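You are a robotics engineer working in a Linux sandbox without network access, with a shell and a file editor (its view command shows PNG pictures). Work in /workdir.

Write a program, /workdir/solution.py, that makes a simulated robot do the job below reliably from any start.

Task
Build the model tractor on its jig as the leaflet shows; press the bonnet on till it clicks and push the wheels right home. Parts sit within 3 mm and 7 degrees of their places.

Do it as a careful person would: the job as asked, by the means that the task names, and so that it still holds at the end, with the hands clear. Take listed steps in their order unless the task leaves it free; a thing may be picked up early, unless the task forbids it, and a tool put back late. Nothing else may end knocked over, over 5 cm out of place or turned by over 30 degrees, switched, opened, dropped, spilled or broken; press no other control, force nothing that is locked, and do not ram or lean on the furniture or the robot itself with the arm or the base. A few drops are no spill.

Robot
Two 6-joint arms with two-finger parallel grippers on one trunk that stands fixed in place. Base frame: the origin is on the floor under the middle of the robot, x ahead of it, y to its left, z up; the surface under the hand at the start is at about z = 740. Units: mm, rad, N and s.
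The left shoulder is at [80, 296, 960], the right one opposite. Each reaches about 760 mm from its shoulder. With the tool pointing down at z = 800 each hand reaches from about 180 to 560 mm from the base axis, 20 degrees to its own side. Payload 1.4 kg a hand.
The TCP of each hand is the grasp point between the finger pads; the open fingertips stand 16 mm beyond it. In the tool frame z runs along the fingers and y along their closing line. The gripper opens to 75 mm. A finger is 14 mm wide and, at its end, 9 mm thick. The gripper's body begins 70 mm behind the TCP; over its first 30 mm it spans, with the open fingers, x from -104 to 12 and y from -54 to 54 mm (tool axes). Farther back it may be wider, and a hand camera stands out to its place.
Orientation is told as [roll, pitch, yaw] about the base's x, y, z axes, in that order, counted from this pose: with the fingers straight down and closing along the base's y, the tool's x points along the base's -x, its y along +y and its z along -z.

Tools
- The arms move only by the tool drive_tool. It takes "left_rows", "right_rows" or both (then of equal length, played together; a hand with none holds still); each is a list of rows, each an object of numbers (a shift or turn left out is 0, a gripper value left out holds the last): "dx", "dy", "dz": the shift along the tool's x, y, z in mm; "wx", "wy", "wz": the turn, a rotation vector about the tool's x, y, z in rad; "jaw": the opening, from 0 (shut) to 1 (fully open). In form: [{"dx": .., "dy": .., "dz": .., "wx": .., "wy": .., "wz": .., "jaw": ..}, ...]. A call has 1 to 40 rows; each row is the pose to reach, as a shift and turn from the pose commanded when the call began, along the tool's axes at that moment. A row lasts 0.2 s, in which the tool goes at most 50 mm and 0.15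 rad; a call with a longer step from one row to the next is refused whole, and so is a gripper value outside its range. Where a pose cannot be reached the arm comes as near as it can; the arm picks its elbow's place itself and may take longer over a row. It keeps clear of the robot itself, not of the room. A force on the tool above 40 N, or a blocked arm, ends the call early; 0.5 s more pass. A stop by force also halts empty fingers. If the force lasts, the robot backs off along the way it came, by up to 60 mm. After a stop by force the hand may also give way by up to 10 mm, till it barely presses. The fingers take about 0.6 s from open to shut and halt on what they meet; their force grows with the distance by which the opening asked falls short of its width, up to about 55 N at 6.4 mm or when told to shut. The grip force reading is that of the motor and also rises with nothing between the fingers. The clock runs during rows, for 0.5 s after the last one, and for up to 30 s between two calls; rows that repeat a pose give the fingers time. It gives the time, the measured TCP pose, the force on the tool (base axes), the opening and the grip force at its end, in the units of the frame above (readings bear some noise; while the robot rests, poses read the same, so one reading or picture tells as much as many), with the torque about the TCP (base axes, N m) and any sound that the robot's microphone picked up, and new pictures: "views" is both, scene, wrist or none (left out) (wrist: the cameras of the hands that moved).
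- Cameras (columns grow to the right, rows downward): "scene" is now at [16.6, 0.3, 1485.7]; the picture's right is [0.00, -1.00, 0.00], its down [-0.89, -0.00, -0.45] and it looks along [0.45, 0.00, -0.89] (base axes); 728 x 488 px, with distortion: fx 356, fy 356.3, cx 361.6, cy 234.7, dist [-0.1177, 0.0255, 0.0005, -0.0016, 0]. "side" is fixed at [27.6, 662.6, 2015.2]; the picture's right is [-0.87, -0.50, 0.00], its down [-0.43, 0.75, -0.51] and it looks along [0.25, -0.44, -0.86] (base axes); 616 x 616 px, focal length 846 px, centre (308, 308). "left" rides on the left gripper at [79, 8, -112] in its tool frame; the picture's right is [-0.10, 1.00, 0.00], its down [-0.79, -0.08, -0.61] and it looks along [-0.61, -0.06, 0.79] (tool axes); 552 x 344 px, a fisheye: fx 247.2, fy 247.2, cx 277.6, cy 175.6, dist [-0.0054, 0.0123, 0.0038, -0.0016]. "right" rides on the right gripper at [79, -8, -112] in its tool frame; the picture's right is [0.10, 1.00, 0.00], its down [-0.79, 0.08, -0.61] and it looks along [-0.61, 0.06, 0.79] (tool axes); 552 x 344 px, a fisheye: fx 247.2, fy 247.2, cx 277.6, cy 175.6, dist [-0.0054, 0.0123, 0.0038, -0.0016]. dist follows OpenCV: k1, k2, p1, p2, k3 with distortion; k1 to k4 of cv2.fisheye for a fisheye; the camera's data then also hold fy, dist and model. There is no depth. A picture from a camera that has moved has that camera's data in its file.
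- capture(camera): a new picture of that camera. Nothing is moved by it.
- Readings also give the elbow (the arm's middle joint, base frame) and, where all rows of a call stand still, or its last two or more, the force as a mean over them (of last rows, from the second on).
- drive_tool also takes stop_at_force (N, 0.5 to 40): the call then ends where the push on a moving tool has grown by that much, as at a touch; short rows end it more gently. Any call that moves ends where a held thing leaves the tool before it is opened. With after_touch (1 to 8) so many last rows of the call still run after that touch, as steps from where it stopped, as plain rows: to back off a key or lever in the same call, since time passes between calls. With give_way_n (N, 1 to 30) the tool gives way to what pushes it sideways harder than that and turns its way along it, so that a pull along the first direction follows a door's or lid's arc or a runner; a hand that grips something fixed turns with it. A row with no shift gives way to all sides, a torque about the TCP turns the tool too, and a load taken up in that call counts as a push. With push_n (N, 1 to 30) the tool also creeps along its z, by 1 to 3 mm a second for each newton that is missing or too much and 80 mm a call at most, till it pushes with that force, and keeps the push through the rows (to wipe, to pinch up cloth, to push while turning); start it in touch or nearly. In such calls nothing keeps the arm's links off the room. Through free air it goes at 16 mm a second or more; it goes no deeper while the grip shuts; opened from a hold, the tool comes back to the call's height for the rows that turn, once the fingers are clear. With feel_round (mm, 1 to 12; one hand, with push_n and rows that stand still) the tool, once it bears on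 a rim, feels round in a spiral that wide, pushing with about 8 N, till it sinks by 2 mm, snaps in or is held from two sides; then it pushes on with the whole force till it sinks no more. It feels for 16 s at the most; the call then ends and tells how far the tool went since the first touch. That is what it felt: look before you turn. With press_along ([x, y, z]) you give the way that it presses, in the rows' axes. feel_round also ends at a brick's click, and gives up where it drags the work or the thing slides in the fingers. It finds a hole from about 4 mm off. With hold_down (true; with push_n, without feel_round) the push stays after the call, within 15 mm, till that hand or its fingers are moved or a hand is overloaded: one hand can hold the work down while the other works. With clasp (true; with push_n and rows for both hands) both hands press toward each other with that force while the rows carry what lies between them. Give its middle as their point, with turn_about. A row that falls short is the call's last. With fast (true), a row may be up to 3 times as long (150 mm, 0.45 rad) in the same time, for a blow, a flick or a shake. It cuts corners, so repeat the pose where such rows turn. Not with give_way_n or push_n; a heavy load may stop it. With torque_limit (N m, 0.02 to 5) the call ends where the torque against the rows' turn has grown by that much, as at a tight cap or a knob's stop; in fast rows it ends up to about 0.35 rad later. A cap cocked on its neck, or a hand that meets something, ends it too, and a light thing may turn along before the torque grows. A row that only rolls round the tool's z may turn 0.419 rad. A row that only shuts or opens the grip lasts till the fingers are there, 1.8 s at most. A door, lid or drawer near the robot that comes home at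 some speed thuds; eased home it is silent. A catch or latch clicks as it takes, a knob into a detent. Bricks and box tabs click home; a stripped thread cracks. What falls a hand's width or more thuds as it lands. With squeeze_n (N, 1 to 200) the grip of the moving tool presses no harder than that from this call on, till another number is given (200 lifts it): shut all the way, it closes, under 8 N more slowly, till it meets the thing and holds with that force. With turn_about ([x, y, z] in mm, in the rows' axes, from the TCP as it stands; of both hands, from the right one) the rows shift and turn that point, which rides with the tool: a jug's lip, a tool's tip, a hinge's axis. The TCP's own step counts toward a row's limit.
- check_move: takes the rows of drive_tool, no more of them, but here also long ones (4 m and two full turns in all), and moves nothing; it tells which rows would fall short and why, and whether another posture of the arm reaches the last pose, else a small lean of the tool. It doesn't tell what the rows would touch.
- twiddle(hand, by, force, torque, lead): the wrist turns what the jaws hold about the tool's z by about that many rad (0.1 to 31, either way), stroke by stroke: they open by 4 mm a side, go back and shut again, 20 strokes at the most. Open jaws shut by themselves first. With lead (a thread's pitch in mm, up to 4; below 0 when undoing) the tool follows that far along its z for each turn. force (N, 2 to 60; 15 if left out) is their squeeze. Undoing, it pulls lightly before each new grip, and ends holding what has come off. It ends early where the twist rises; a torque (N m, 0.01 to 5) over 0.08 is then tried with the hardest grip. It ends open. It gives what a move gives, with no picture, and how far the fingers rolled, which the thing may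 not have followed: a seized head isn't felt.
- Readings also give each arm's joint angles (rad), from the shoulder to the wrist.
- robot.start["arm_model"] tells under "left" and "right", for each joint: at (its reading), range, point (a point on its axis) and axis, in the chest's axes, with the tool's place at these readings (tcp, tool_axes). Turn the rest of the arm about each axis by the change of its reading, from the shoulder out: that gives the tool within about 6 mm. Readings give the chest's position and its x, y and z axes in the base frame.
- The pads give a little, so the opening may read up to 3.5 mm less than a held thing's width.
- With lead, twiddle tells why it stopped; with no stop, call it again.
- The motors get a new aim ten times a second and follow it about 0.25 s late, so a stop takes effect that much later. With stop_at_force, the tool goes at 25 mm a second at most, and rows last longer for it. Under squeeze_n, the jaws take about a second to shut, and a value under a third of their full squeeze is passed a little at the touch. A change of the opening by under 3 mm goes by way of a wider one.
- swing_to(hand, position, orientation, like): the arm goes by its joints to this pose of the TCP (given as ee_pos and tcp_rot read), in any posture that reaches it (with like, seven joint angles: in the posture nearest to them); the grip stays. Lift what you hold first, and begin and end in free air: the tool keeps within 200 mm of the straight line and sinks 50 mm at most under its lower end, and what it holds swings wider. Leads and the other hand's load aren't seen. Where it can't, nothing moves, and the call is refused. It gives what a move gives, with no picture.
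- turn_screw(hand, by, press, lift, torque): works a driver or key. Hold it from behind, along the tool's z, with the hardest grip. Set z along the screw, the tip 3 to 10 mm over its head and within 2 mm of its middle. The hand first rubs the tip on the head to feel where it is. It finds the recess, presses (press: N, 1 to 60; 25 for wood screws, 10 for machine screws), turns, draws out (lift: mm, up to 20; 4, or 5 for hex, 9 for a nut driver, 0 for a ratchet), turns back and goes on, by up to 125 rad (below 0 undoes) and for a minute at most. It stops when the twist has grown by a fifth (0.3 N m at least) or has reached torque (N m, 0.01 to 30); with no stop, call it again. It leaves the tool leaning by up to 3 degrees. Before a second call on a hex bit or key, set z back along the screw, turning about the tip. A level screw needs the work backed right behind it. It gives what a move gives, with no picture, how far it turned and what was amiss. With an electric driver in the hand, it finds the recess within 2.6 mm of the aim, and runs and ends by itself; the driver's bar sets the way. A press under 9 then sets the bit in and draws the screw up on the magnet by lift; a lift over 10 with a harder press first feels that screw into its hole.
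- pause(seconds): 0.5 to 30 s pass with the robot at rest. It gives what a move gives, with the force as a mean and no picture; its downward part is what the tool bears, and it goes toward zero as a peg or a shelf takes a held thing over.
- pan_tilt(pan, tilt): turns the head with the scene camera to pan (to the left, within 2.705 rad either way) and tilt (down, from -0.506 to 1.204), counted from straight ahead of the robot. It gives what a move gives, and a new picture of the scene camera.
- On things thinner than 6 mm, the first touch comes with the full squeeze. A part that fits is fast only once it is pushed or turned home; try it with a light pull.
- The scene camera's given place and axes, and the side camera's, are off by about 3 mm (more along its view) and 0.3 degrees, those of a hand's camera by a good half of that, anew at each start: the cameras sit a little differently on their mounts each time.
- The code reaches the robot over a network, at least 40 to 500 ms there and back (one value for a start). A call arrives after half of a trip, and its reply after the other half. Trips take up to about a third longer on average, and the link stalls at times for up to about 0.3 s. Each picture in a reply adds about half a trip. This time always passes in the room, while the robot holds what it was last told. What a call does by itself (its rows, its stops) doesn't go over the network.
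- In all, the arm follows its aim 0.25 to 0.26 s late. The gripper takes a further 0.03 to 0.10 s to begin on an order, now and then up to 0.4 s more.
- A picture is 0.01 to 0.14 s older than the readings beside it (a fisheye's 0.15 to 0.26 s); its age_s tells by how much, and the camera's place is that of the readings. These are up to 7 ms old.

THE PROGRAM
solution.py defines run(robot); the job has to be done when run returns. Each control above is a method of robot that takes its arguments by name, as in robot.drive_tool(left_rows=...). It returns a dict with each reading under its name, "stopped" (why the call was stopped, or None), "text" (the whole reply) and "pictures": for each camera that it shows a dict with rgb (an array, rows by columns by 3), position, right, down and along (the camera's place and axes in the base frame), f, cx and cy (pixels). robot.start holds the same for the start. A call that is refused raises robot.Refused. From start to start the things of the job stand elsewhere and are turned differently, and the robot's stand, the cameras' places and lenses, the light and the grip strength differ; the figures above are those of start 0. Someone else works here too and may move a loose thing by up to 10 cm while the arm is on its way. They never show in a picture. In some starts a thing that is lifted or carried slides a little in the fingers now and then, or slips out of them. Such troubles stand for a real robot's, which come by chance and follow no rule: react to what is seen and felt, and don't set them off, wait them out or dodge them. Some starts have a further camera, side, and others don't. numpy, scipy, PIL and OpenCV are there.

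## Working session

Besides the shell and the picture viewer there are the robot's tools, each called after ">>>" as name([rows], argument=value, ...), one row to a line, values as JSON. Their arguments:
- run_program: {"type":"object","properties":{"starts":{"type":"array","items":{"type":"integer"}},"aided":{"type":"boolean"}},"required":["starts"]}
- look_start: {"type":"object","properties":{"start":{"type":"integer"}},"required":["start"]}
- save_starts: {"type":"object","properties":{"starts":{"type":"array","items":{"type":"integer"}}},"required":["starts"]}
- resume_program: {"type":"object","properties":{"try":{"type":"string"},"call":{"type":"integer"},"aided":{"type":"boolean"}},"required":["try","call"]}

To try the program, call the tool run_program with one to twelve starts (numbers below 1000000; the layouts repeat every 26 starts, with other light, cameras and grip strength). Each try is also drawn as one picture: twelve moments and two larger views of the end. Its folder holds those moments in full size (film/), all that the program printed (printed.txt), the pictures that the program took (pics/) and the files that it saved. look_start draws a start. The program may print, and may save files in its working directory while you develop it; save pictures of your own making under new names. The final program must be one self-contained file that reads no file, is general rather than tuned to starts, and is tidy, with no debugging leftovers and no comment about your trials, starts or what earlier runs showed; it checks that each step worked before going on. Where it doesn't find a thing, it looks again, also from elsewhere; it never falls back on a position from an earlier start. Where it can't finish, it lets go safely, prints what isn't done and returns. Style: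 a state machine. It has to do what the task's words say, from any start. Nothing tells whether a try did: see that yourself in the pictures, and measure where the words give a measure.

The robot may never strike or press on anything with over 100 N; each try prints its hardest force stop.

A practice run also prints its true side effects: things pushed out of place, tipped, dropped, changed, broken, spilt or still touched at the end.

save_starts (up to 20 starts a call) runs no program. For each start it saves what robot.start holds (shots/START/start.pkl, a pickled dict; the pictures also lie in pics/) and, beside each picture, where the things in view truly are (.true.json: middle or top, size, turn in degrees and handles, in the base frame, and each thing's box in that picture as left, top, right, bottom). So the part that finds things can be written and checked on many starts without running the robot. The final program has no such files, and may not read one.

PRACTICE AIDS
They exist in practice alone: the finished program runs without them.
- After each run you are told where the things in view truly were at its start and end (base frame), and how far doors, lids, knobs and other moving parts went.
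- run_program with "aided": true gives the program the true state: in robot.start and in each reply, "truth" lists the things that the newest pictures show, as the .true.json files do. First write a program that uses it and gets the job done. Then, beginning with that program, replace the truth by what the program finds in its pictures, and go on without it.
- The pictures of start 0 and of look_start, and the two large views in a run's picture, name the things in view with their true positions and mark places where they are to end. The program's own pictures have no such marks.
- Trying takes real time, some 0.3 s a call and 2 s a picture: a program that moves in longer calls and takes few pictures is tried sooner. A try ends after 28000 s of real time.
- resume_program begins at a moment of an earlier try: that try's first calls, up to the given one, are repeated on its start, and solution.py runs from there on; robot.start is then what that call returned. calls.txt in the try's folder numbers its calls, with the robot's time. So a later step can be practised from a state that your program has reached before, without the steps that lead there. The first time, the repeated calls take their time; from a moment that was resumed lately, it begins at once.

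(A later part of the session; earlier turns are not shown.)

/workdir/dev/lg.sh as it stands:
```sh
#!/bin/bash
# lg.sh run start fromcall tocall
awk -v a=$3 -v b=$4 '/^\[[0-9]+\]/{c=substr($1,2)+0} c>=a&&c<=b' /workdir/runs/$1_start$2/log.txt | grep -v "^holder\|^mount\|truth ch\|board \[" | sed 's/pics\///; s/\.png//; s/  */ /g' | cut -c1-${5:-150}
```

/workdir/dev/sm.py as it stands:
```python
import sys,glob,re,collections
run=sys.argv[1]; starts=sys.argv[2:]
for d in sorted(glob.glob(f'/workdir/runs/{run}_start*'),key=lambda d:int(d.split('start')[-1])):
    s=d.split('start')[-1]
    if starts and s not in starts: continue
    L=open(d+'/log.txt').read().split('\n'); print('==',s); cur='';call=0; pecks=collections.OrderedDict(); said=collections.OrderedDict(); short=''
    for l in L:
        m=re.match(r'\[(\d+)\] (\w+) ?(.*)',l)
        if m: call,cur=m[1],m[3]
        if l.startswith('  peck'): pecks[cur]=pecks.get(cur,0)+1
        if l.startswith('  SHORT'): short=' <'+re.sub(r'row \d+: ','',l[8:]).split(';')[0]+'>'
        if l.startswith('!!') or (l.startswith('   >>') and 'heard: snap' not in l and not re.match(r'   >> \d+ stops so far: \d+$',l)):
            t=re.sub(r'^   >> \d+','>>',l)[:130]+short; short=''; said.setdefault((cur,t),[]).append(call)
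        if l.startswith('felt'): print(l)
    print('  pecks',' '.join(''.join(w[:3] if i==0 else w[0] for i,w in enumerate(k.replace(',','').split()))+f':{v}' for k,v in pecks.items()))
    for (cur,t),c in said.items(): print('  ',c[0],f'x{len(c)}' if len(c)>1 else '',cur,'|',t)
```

>>> run_program(starts=[1,3,6,19,18,10], aided=true)

```text
start 1: the program ran to its end; ended at 1304 s after 700 calls; force stops 0; side effects: none; picture: runs/030_start1/film.png
truly, at the start (base frame, mm): engine block middle [353.0, 58.0, 765.0], turned 46.0 degrees; radiator middle [503.0, 373.0, 760.0], turned -98.0 degrees; exhaust stack middle [525.0, 160.0, 776.0], turned -90.0 degrees; steering wheel middle [545.0, 309.0, 756.0], turned -3.0 degrees; tractor seat middle [392.0, 210.0, 769.0], turned -74.0 degrees; mudguard middle [415.0, 128.0, 759.0], turned -13.0 degrees; big rear wheel middle [390.0, -190.0, 791.0], turned -90.0 degrees; small front wheel middle [605.0, -135.0, 774.0], turned -90.0 degrees; mudguard middle [553.0, -178.0, 759.0], turned 138.0 degrees; big rear wheel middle [490.0, -250.0, 791.0], turned -90.0 degrees; small front wheel middle [605.0, -230.0, 774.0], turned -90.0 degrees; bonnet middle [508.0, 221.0, 766.0], turned 12.0 degrees; tractor chassis middle [470.0, 0.0, 816.0], turned -90.0 degrees; tractor kit board middle [505.0, 0.0, 769.0], turned -90.0 degrees
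truly, at the end (base frame, mm): engine block middle [470.0, 40.0, 811.0], turned -90.0 degrees; radiator middle [470.0, 81.0, 816.0], turned 91.0 degrees; exhaust stack middle [471.0, 62.0, 870.0], turned -78.0 degrees; steering wheel middle [470.0, -15.0, 850.0], turned -89.0 degrees; tractor seat middle [471.0, -56.0, 833.0], turned -90.0 degrees; mudguard middle [507.0, -54.0, 829.0], turned -90.0 degrees; big rear wheel middle [423.0, -55.0, 800.0], turned -90.0 degrees; small front wheel middle [510.0, 71.0, 782.0], turned -90.0 degrees; mudguard middle [434.0, -55.0, 829.0], turned 90.0 degrees; big rear wheel middle [518.0, -54.0, 800.0], turned -90.0 degrees; small front wheel middle [429.0, 70.0, 782.0], turned 90.0 degrees; bonnet middle [470.0, 45.0, 838.0], turned -89.0 degrees
the tractor is built
rss 314 cpu 128

start 3: the program ran to its end; ended at 1313 s after 717 calls; force stops 0; side effects: none; picture: runs/030_start3/film.png
truly, at the start (base frame, mm): engine block middle [444.0, 208.0, 765.0], turned -52.0 degrees; radiator middle [499.0, 31.0, 770.0], turned -165.0 degrees; exhaust stack middle [425.0, 110.0, 776.0], turned -90.0 degrees; steering wheel middle [330.0, 334.0, 746.0], turned 123.0 degrees; tractor seat middle [288.0, 248.0, 769.0], turned 74.0 degrees; mudguard middle [569.0, 159.0, 758.0], turned 90.0 degrees; big rear wheel middle [290.0, -240.0, 791.0], turned -90.0 degrees; small front wheel middle [505.0, -185.0, 774.0], turned -90.0 degrees; mudguard middle [541.0, -367.0, 757.0], turned 3.0 degrees; big rear wheel middle [390.0, -300.0, 791.0], turned -90.0 degrees; small front wheel middle [505.0, -280.0, 774.0], turned -90.0 degrees; bonnet middle [360.0, 174.0, 766.0], turned -109.0 degrees
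truly, at the end (base frame, mm): engine block middle [370.0, -11.0, 811.0], turned -89.0 degrees; radiator middle [369.0, 30.0, 816.0], turned 91.0 degrees; exhaust stack middle [369.0, 12.0, 870.0], turned -127.0 degrees; steering wheel middle [370.0, -66.0, 850.0], turned -95.0 degrees; tractor seat middle [371.0, -107.0, 833.0], turned -89.0 degrees; mudguard middle [408.0, -105.0, 829.0], turned -89.0 degrees; big rear wheel middle [324.0, -106.0, 800.0], turned -90.0 degrees; small front wheel middle [410.0, 20.0, 782.0], turned -89.0 degrees; mudguard middle [334.0, -106.0, 829.0], turned 91.0 degrees; big rear wheel middle [418.0, -105.0, 800.0], turned -89.0 degrees; small front wheel middle [505.0, -280.0, 774.0], turned -90.0 degrees; bonnet middle [370.0, -5.0, 838.0], turned -90.0 degrees; tractor chassis middle [370.0, -50.0, 816.0], turned -89.0 degrees
SKIP front wheel, left
the tractor is built
rss 317 cpu 152

start 6: the program ran to its end; ended at 1748 s after 811 calls; force stops 0; side effects: none; picture: runs/030_start6/film.png
truly, at the start (base frame, mm): engine block middle [544.0, 321.0, 765.0], turned 164.0 degrees; radiator middle [328.0, 121.0, 760.0], turned 39.0 degrees; exhaust stack middle [525.0, 260.0, 776.0], turned -90.0 degrees; steering wheel middle [549.0, 394.0, 756.0], turned -180.0 degrees; tractor seat middle [730.0, 347.0, 759.0], turned 9.0 degrees; mudguard middle [595.0, 167.0, 759.0], turned 6.0 degrees; big rear wheel middle [390.0, -90.0, 791.0], turned -90.0 degrees; small front wheel middle [605.0, -35.0, 774.0], turned -90.0 degrees; mudguard middle [376.0, 66.0, 759.0], turned -90.0 degrees; big rear wheel middle [490.0, -150.0, 791.0], turned -90.0 degrees; small front wheel middle [605.0, -130.0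, 774.0], turned -90.0 degrees; bonnet middle [424.0, 273.0, 766.0], turned 28.0 degrees
truly, at the end (base frame, mm): engine block middle [469.0, 140.0, 811.0], turned 91.0 degrees; radiator middle [469.0, 181.0, 816.0], turned -89.0 degrees; exhaust stack middle [470.0, 162.0, 870.0], turned -84.0 degrees; steering wheel middle [469.0, 84.0, 850.0], turned 151.0 degrees; tractor seat middle [730.0, 347.0, 759.0], turned 9.0 degrees; mudguard middle [433.0, 45.0, 829.0], turned 91.0 degrees; big rear wheel middle [423.0, 44.0, 800.0], turned -90.0 degrees; small front wheel middle [509.0, 170.0, 782.0], turned 91.0 degrees; mudguard middle [506.0, 45.0, 829.0], turned -89.0 degrees; big rear wheel middle [517.0, 45.0, 800.0], turned -89.0 degrees; small front wheel middle [428.0, 169.0, 782.0], turned -89.0 degrees; bonnet middle [469.0, 145.0, 838.0], turned -89.0 degrees
SKIP seat
the front wheel is not right home
the tractor is built
rss 289 cpu 172

start 19: the program ran to its end; ended at 1281 s after 686 calls; force stops 0; side effects: none; picture: runs/030_start19/film.png
truly, at the start (base frame, mm): engine block middle [299.0, 189.0, 765.0], turned 159.0 degrees; radiator middle [333.0, 20.0, 770.0], turned -16.0 degrees; exhaust stack middle [475.0, 110.0, 776.0], turned -90.0 degrees; steering wheel middle [513.0, 190.0, 756.0], turned 12.0 degrees; tractor seat middle [266.0, -11.0, 759.0], turned 146.0 degrees; mudguard middle [499.0, -222.0, 759.0], turned -155.0 degrees; big rear wheel middle [340.0, -240.0, 791.0], turned -90.0 degrees; small front wheel middle [555.0, -185.0, 774.0], turned -90.0 degrees; mudguard middle [539.0, 3.0, 759.0], turned -166.0 degrees; big rear wheel middle [440.0, -300.0, 791.0], turned -90.0 degrees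; small front wheel middle [555.0, -280.0, 774.0], turned -90.0 degrees; bonnet middle [405.0, 156.0, 766.0], turned -90.0 degrees; tractor chassis middle [420.0, -50.0, 816.0], turned -90.0 degrees; tractor kit board middle [455.0, -50.0, 769.0], turned -90.0 degrees
truly, at the end (base frame, mm): engine block middle [419.0, -10.0, 811.0], turned 90.0 degrees; radiator middle [419.0, 31.0, 816.0], turned -90.0 degrees; exhaust stack middle [418.0, 12.0, 870.0], turned -146.0 degrees; steering wheel middle [419.0, -66.0, 850.0], turned 32.0 degrees; tractor seat middle [420.0, -107.0, 833.0], turned -90.0 degrees; mudguard middle [456.0, -105.0, 829.0], turned -90.0 degrees; big rear wheel middle [340.0, -240.0, 791.0], turned -90.0 degrees; small front wheel middle [555.0, -185.0, 774.0], turned -90.0 degrees; mudguard middle [545.0, -1.0, 759.0], turned -163.0 degrees; big rear wheel middle [440.0, -300.0, 791.0], turned -90.0 degrees; small front wheel middle [555.0, -280.0, 774.0], turned -90.0 degrees; bonnet middle [420.0, -5.0, 838.0], turned -90.0 degrees; tractor kit board middle [455.0, -50.0, 769.0], turned -90.0 degrees; tractor chassis middle [420.0, -50.0, 816.0], turned -90.0 degrees; tractor leaflet middle [769.0, -53.0, 873.0], turned -94.0 degrees
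the mudguard has left the right hand
the mudguard has left the right hand
SKIP mudguard, left
not done: front wheel, right; front wheel, left; rear wheel, right; rear wheel, left
rss 300 cpu 113

start 18: the program ran to its end; ended at 911 s after 492 calls; force stops 0; side effects: none; picture: runs/030_start18/film.png
truly, at the start (base frame, mm): engine block middle [396.0, 139.0, 765.0], turned 112.0 degrees; radiator middle [381.0, 222.0, 760.0], turned 138.0 degrees; exhaust stack middle [575.0, 210.0, 776.0], turned -90.0 degrees; steering wheel middle [565.0, 327.0, 756.0], turned 83.0 degrees; tractor seat middle [489.0, 351.0, 769.0], turned -26.0 degrees; mudguard middle [683.0, 255.0, 759.0], turned -73.0 degrees; big rear wheel middle [440.0, -140.0, 791.0], turned -90.0 degrees; small front wheel middle [655.0, -85.0, 774.0], turned -90.0 degrees; mudguard middle [408.0, 32.0, 759.0], turned 122.0 degrees; big rear wheel middle [540.0, -200.0, 791.0], turned -90.0 degrees; small front wheel middle [655.0, -180.0, 774.0], turned -90.0 degrees; bonnet middle [505.0, 256.0, 766.0], turned -90.0 degrees
truly, at the end (base frame, mm): engine block middle [520.0, 90.0, 811.0], turned 90.0 degrees; radiator middle [519.0, 131.0, 816.0], turned 90.0 degrees; exhaust stack middle [521.0, 112.0, 870.0], turned -58.0 degrees; steering wheel middle [521.0, 34.0, 850.0], turned 32.0 degrees; tractor seat middle [521.0, -7.0, 833.0], turned -90.0 degrees; mudguard middle [743.0, 217.0, 749.0], turned 47.0 degrees; big rear wheel middle [440.0, -140.0, 792.0], turned -90.0 degrees; small front wheel middle [655.0, -85.0, 774.0], turned -90.0 degrees; mudguard middle [557.0, -5.0, 829.0], turned -90.0 degrees; big rear wheel middle [540.0, -200.0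, 792.0], turned -90.0 degrees; small front wheel middle [655.0, -180.0, 774.0], turned -90.0 degrees; bonnet middle [520.0, 95.0, 838.0], turned -90.0 degrees; tractor leaflet middle [881.0, 44.0, 873.0], turned -86.0 degrees; tractor kit board middle [555.0, 50.0, 769.0], turned -90.0 degrees; tractor chassis middle [520.0, 50.0, 816.0], turned -90.0 degrees
the mudguard has left the left hand
SKIP mudguard, left
not done: front wheel, right; front wheel, left; rear wheel, right; rear wheel, left
rss 311 cpu 59

start 10: the program ran to its end; ended at 1509 s after 864 calls; force stops 0; side effects: none; picture: runs/030_start10/film.png
truly, at the start (base frame, mm): engine block middle [302.0, -41.0, 751.0], turned -71.0 degrees; radiator middle [315.0, 181.0, 760.0], turned -32.0 degrees; exhaust stack middle [525.0, 110.0, 776.0], turned -90.0 degrees; steering wheel middle [410.0, 327.0, 746.0], turned 25.0 degrees; tractor seat middle [494.0, 182.0, 769.0], turned -108.0 degrees; mudguard middle [568.0, -54.0, 759.0], turned -103.0 degrees; big rear wheel middle [390.0, -240.0, 791.0], turned -90.0 degrees; small front wheel middle [605.0, -185.0, 774.0], turned -90.0 degrees; mudguard middle [504.0, -200.0, 759.0], turned 166.0 degrees; big rear wheel middle [490.0, -300.0, 791.0], turned -90.0 degrees; small front wheel middle [605.0, -280.0, 774.0], turned -90.0 degrees; bonnet middle [410.0, 158.0, 766.0], turned -55.0 degrees; tractor chassis middle [470.0, -50.0, 816.0], turned -90.0 degrees; tractor kit board middle [505.0, -50.0, 769.0], turned -90.0 degrees
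truly, at the end (base frame, mm): engine block middle [470.0, -9.0, 811.0], turned 91.0 degrees; radiator middle [469.0, 31.0, 816.0], turned 90.0 degrees; exhaust stack middle [469.0, 13.0, 870.0], turned -56.0 degrees; steering wheel middle [471.0, -66.0, 850.0], turned -90.0 degrees; tractor seat middle [471.0, -106.0, 833.0], turned -89.0 degrees; mudguard middle [569.0, -44.0, 759.0], turned -113.0 degrees; big rear wheel middle [424.0, -105.0, 800.0], turned -90.0 degrees; small front wheel middle [511.0, 21.0, 782.0], turned -89.0 degrees; mudguard middle [507.0, -104.0, 829.0], turned -90.0 degrees; big rear wheel middle [518.0, -104.0, 800.0], turned 91.0 degrees; small front wheel middle [428.0, 20.0, 782.0], turned -106.0 degrees; bonnet middle [470.0, -5.0, 838.0], turned -90.0 degrees
the mudguard has left the right hand
SKIP mudguard, left
the tractor is built
rss 316 cpu 160
```

```bash
cd /workdir; sed -i "s/if l.startswith('  peck'): pecks/if l.startswith('  peck') or l.startswith('  wiggle'): pecks/; /startswith('felt')/d" dev/sm.py; python3 dev/sm.py 030 | grep -v "rss\|is built" | cut -c1-190; grep -h wiggle runs/030*/log.txt | awk '{printf "%s ",$2}'
```

```text
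== 1
  pecks rad:2 eng:2 bon:2 exh:1 sea:1 stew:1 mudr:2 mudl:1 frowr:2 frowl:1 reawr:1 reawl:3
== 3
  pecks rad:1 eng:2 bon:2 exh:2 sea:2 stew:2 mudr:1 mudl:1 frowr:1 reawr:2 reawl:1
   483  mudguard, left | !! insert: the right hand has no clear way
   569 x5 front wheel, left | !! make_room: no grasp takes the front wheel to its place
   618  front wheel, left | !! SKIP front wheel, left
== 6
  pecks rad:1 eng:2 bon:1 exh:5 stew:1 mudr:1 mudl:3 frowr:1 frowl:1 reawr:2 reawl:2
   241 x5 seat | !! make_room: no grasp takes the seat to its place
   296  seat | !! SKIP seat
   354 x3 mudguard, right | !! hand_over: the left hand has no clear way
   423 x2 mudguard, left | !! examine: the mudguard is not where it seemed to be
   480  mudguard, left | !! hand_over: the right hand has no clear way
   612  front wheel, right | !! the front wheel is not right home
== 10
  pecks rad:1 eng:2 bon:1 exh:1 sea:1 stew:1 mudr:2 frowr:1 frowl:2 reawr:2 reawl:15
   384  mudguard, right | >> stopped in row 6 (right hand): the held thing left the tool; the commanded pose is now the measured one
   384  mudguard, right | !! the mudguard has left the right hand
   384  mudguard, right | !! enter: the right hand was stopped in row 6 (right hand): the held thing left the tool; the commanded pose is now the measured o
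   427  mudguard, right | !! take: the left hand has not got the mudguard as meant
   524 x5 mudguard, left | !! make_room: no grasp takes the mudguard to its place
   573  mudguard, left | !! SKIP mudguard, left
== 18
  pecks rad:2 eng:2 bon:2 exh:4 sea:1 stew:2 mudr:1
   453  mudguard, left | >> heard: thud | stopped in row 24 (left hand): the held thing left the tool; the commanded pose is now the measured one
   453  mudguard, left | !! the mudguard has left the left hand
   453  mudguard, left | !! put_down: the left hand was stopped in row 24 (left hand): the held thing left the tool; the commanded pose is now the measured
   466  mudguard, left | !! make_room: no grasp takes the mudguard to its place
   469  mudguard, left | !! examine: the left arm cannot go that way <the arm is stretched>
   473 x7 mudguard, left | !! choose: the left arm cannot go that way <the arm is stretched>
   480  mudguard, left | !! SKIP mudguard, left
   480 x11 front wheel, right | !! choose: the left arm cannot go that way <the arm is stretched>
   491  front wheel, right | !! not done: front wheel, right; front wheel, left; rear wheel, right; rear wheel, left <the arm is stretched>
== 19
  pecks rad:1 eng:2 bon:1 exh:1 sea:1 stew:1 mudr:1
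   98  engine | !! insert: the left hand has no clear way
   285  steering wheel | !! take: the steering wheel is not where it was
   402  mudguard, right | !! enter: the chassis is not where it was
   418  mudguard, right | >> heard: thud, thud | stopped in row 14 (right hand): the held thing left the tool; the commanded pose is now the measured one
   418 x2 mudguard, right | !! the mudguard has left the right hand
   418  mudguard, right | !! insert: the right hand was stopped in row 14 (right hand): the held thing left the tool; the commanded pose is now the measured
   423  mudguard, right | !! take: the left hand does not get to its place
   444  mudguard, right | !! take: the right hand does not get to its place
   518  mudguard, right | >> heard: thud | stopped in row 26 (right hand): the held thing left the tool; the commanded pose is now the measured one
   518  mudguard, right | !! insert: the right hand was stopped in row 26 (right hand): the held thing left the tool; the commanded pose is now the measured
   617 x2 mudguard, left | !! take: the left hand does not get to its place
   663  mudguard, left | !! take: the mudguard is not where it was
   666 x8 mudguard, left | !! choose: the left arm cannot go that way <the arm can't take that pose from this posture>
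   674  mudguard, left | !! SKIP mudguard, left
   674 x11 front wheel, right | !! choose: the left arm cannot go that way <the arm can't take that pose from this posture>
   685  front wheel, right | !! not done: front wheel, right; front wheel, left; rear wheel, right; rear wheel, left <the arm can't take that pose from this posture>
-5.6 -3.2 -12.0 -8.4 -0.3 -3.2 -7.8 1.7 1.7 1.4 1.9 1.7 2.1 2.4 -5.6 -3.7 -10.6 1.0 -2.2 -10.5 -7.7 -6.1 -3.9 -8.7 -9.5 -6.2 
```

```bash
cd /workdir; dev/lg.sh 030 18 425 474 170 | grep -v "^holder"; echo; dev/lg.sh 030 10 335 390 150; echo; dev/lg.sh 030 19 655 667 170
```

```text
[427] push_home mudguard, right
 pressed 5 [-1.0 0.3 0.2|0.2 -0.8 -0.3] 0.72 [6.3, 5.1, 9.4] base (0.7 -0.2 0.1|0.2 0.4 0.5) 475_left
[431] release mudguard, right
 leaves 13.0 -0.35 [ 3.8 5.2 5.2 5.6 9.4 13.2 15.2 17.3]
 seating mudguard, right [-0.7 0.2 0.8|0.0 4.8 0.2] 0.83 145 481_left
[437] tick_off mudguard, right
[437] choose mudguard, left
 plan 4.1 take/left insert/left
 plan 4.0 take/left put_down/left insert/left
[442] take mudguard, left
 refit (-0.0 -0.2 0.3|-0.0 0.2 -0.2) 0.71 137 489_left
 reach [ 0. 2.3 -5.2] [-0.1 0.1 0.5]
 reach [-0.4 0.5 -0.1] [0.1 0.2 0.1]
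 width 62.5 of 63.8 (-0.9 -0.7 0.9|0.0 -0.0 -0.1)
 grip (0.3 -0.0 -0.3|0.0 1.1 0.2) [68.3 67.9 9.5 68.3] 129 497_left
 plan 3.6 put_down/left insert/left
[453] put_down mudguard, left
 >> 455 heard: thud | stopped in row 24 (left hand): the held thing left the tool; the commanded pose is now the measured one
!! the mudguard has left the left hand
!! put_down: the left hand was stopped in row 24 (left hand): the held thing left the tool; the commanded pose is now the measured one
[455] recover mudguard, left
[455] choose mudguard, left
[458] examine mudguard, left
 identify mudguard mudguard q0.68 e0.48 (206.7 182.7 -2.5|106.0 -43.3 100.0)
[466] make_room mudguard, left
!! make_room: no grasp takes the mudguard to its place
[466] recover mudguard, left
[466] choose mudguard, left
[469] examine mudguard, left
 SHORT row 1: the arm is stretched; short by 15.0 mm and 0.035 rad; another posture of the arm reaches the last pose)
!! examine: the left arm cannot go that way
[473] recover mudguard, left
[473] choose mudguard, left
 SHORT row 1: the arm is stretched; short by 12.0 mm and 0.035 rad; another posture of the arm reaches the last pose)
!! choose: the left arm cannot go that way
[474] recover mudguard, left
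[474] choose mudguard, left
 SHORT row 1: the arm is stretched; short by 12.0 mm and 0.035 rad; another posture of the arm reaches the last pose)
!! choose: the left arm cannot go that way

[339] hand_over mudguard, right
 grip (-1.3 0.2 -0.2|-0.0 0.1 -0.1) [80.2 79.4 72.6 80.1] 130 381_right
 refit (2.3 -2.6 -0.1|-0.6 0.5 0.6) 0.70 73 384_left
 reach [ 0.4 -1.3 3.6] [-0.2 -0.2 -0.3]
 reach [ 0.1 -0.1 0. ] [0. 0. 0.1]
 width 3.0 of 3.6 (-0.9 0.6 0.3|-0.3 -0.1 0.1)
 grip (0.1 -0.6 1.1|0.3 0.2 0.1) [59.6 61.3 47.4 59.6] 75 394_left
 plan 3.2 hand_over/left insert/right
[356] hand_over mudguard, right
 grip (-0.0 0.9 -0.3|-0.2 -0.4 -0.1) [73.1 72. 70.9 73.7] 78 399_left
 refit (1.8 0.5 -1.7|0.0 0.4 0.0) 0.79 114 403_right
 reach [0.3 0.1 5.1] [ 0.4 -1.3 -0.4]
 reach [-0.9 0.3 2.8] [ 0.1 -0.2 0.2]
 reach [ 0.2 0.1 -0.2] [ 0.1 -0.2 0.1]
 width 62.6 of 63.8 (-0.8 1.3 0.2|0.1 -0.3 0.1)
 grip (2.5 -0.2 -0.8|0.0 -1.2 -0.1) [78.1 77.4 25.4 78.1] 120 414_right
 plan 0.0 insert/right
[375] insert mudguard, right
 grip (-0.2 0.4 -0.3|-0.3 0.4 0.1) [47. 47.2 44.3 47.3] 161 424_left
[384] enter mudguard, right
 >> 386 stopped in row 6 (right hand): the held thing left the tool; the commanded pose is now the measured one
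!! the mudguard has left the right hand
!! enter: the right hand was stopped in row 6 (right hand): the held thing left the tool; the commanded pose is now the measured one
[386] recover mudguard, right
[389] choose mudguard, right
 plan 7.9 take/right hand_over/right hand_over/left insert/right
 plan 8.3 take/right put_down/right hand_over/left insert/right

[657] examine mudguard, left
 identify mudguard mudguard q0.92 e0.79 (130.8 29.3 2.0|-56.7 -76.4 -56.6)
 plan 6.8 take/left put_down/left insert/left
[663] take mudguard, left
 refit (0.0 -0.0 -0.0|-0.0 0.0 -0.0) 0.07 131 715_left
!! take: the mudguard is not where it was
[666] recover mudguard, left
[666] choose mudguard, left
 SHORT row 1: the arm can't take that pose from this posture; short by 13.0 mm and 0.017 rad; another posture of the 
!! choose: the left arm cannot go that way
[667] recover mudguard, left
[667] choose mudguard, left
 SHORT row 1: the arm can't take that pose from this posture; short by 13.0 mm and 0.017 rad; another posture of the 
!! choose: the left arm cannot go that way
```

```bash
cd /workdir; ls; wc src/*
```

```text
dev
mont.py
pics
runs
shots
solution.py
src
start0
v
    17     68    507 src/00_head.py
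   124    559   4158 src/10_geometry.py
    92    586   4445 src/20_kinematics.py
    72    473   4037 src/25_calibration.py
   187   1288   9389 src/30_mat.py
   174   1117   9195 src/40_shape.py
    96    850   6311 src/45_models.py
    22    166   1428 src/47_slots.py
   147   1119   8220 src/50_sight.py
   189   1215  10141 src/52_search.py
   104    494   4523 src/55_world.py
   168   1077   8863 src/60_arm.py
   308   1825  16855 src/65_cell.py
   178    988   9171 src/68_survey.py
   295   1835  17063 src/70_plan.py
   153    845   7972 src/80_hands.py
   132    701   6716 src/85_fitting.py
   208    771   8104 src/90_job.py
  2666  15977 137098 total
```

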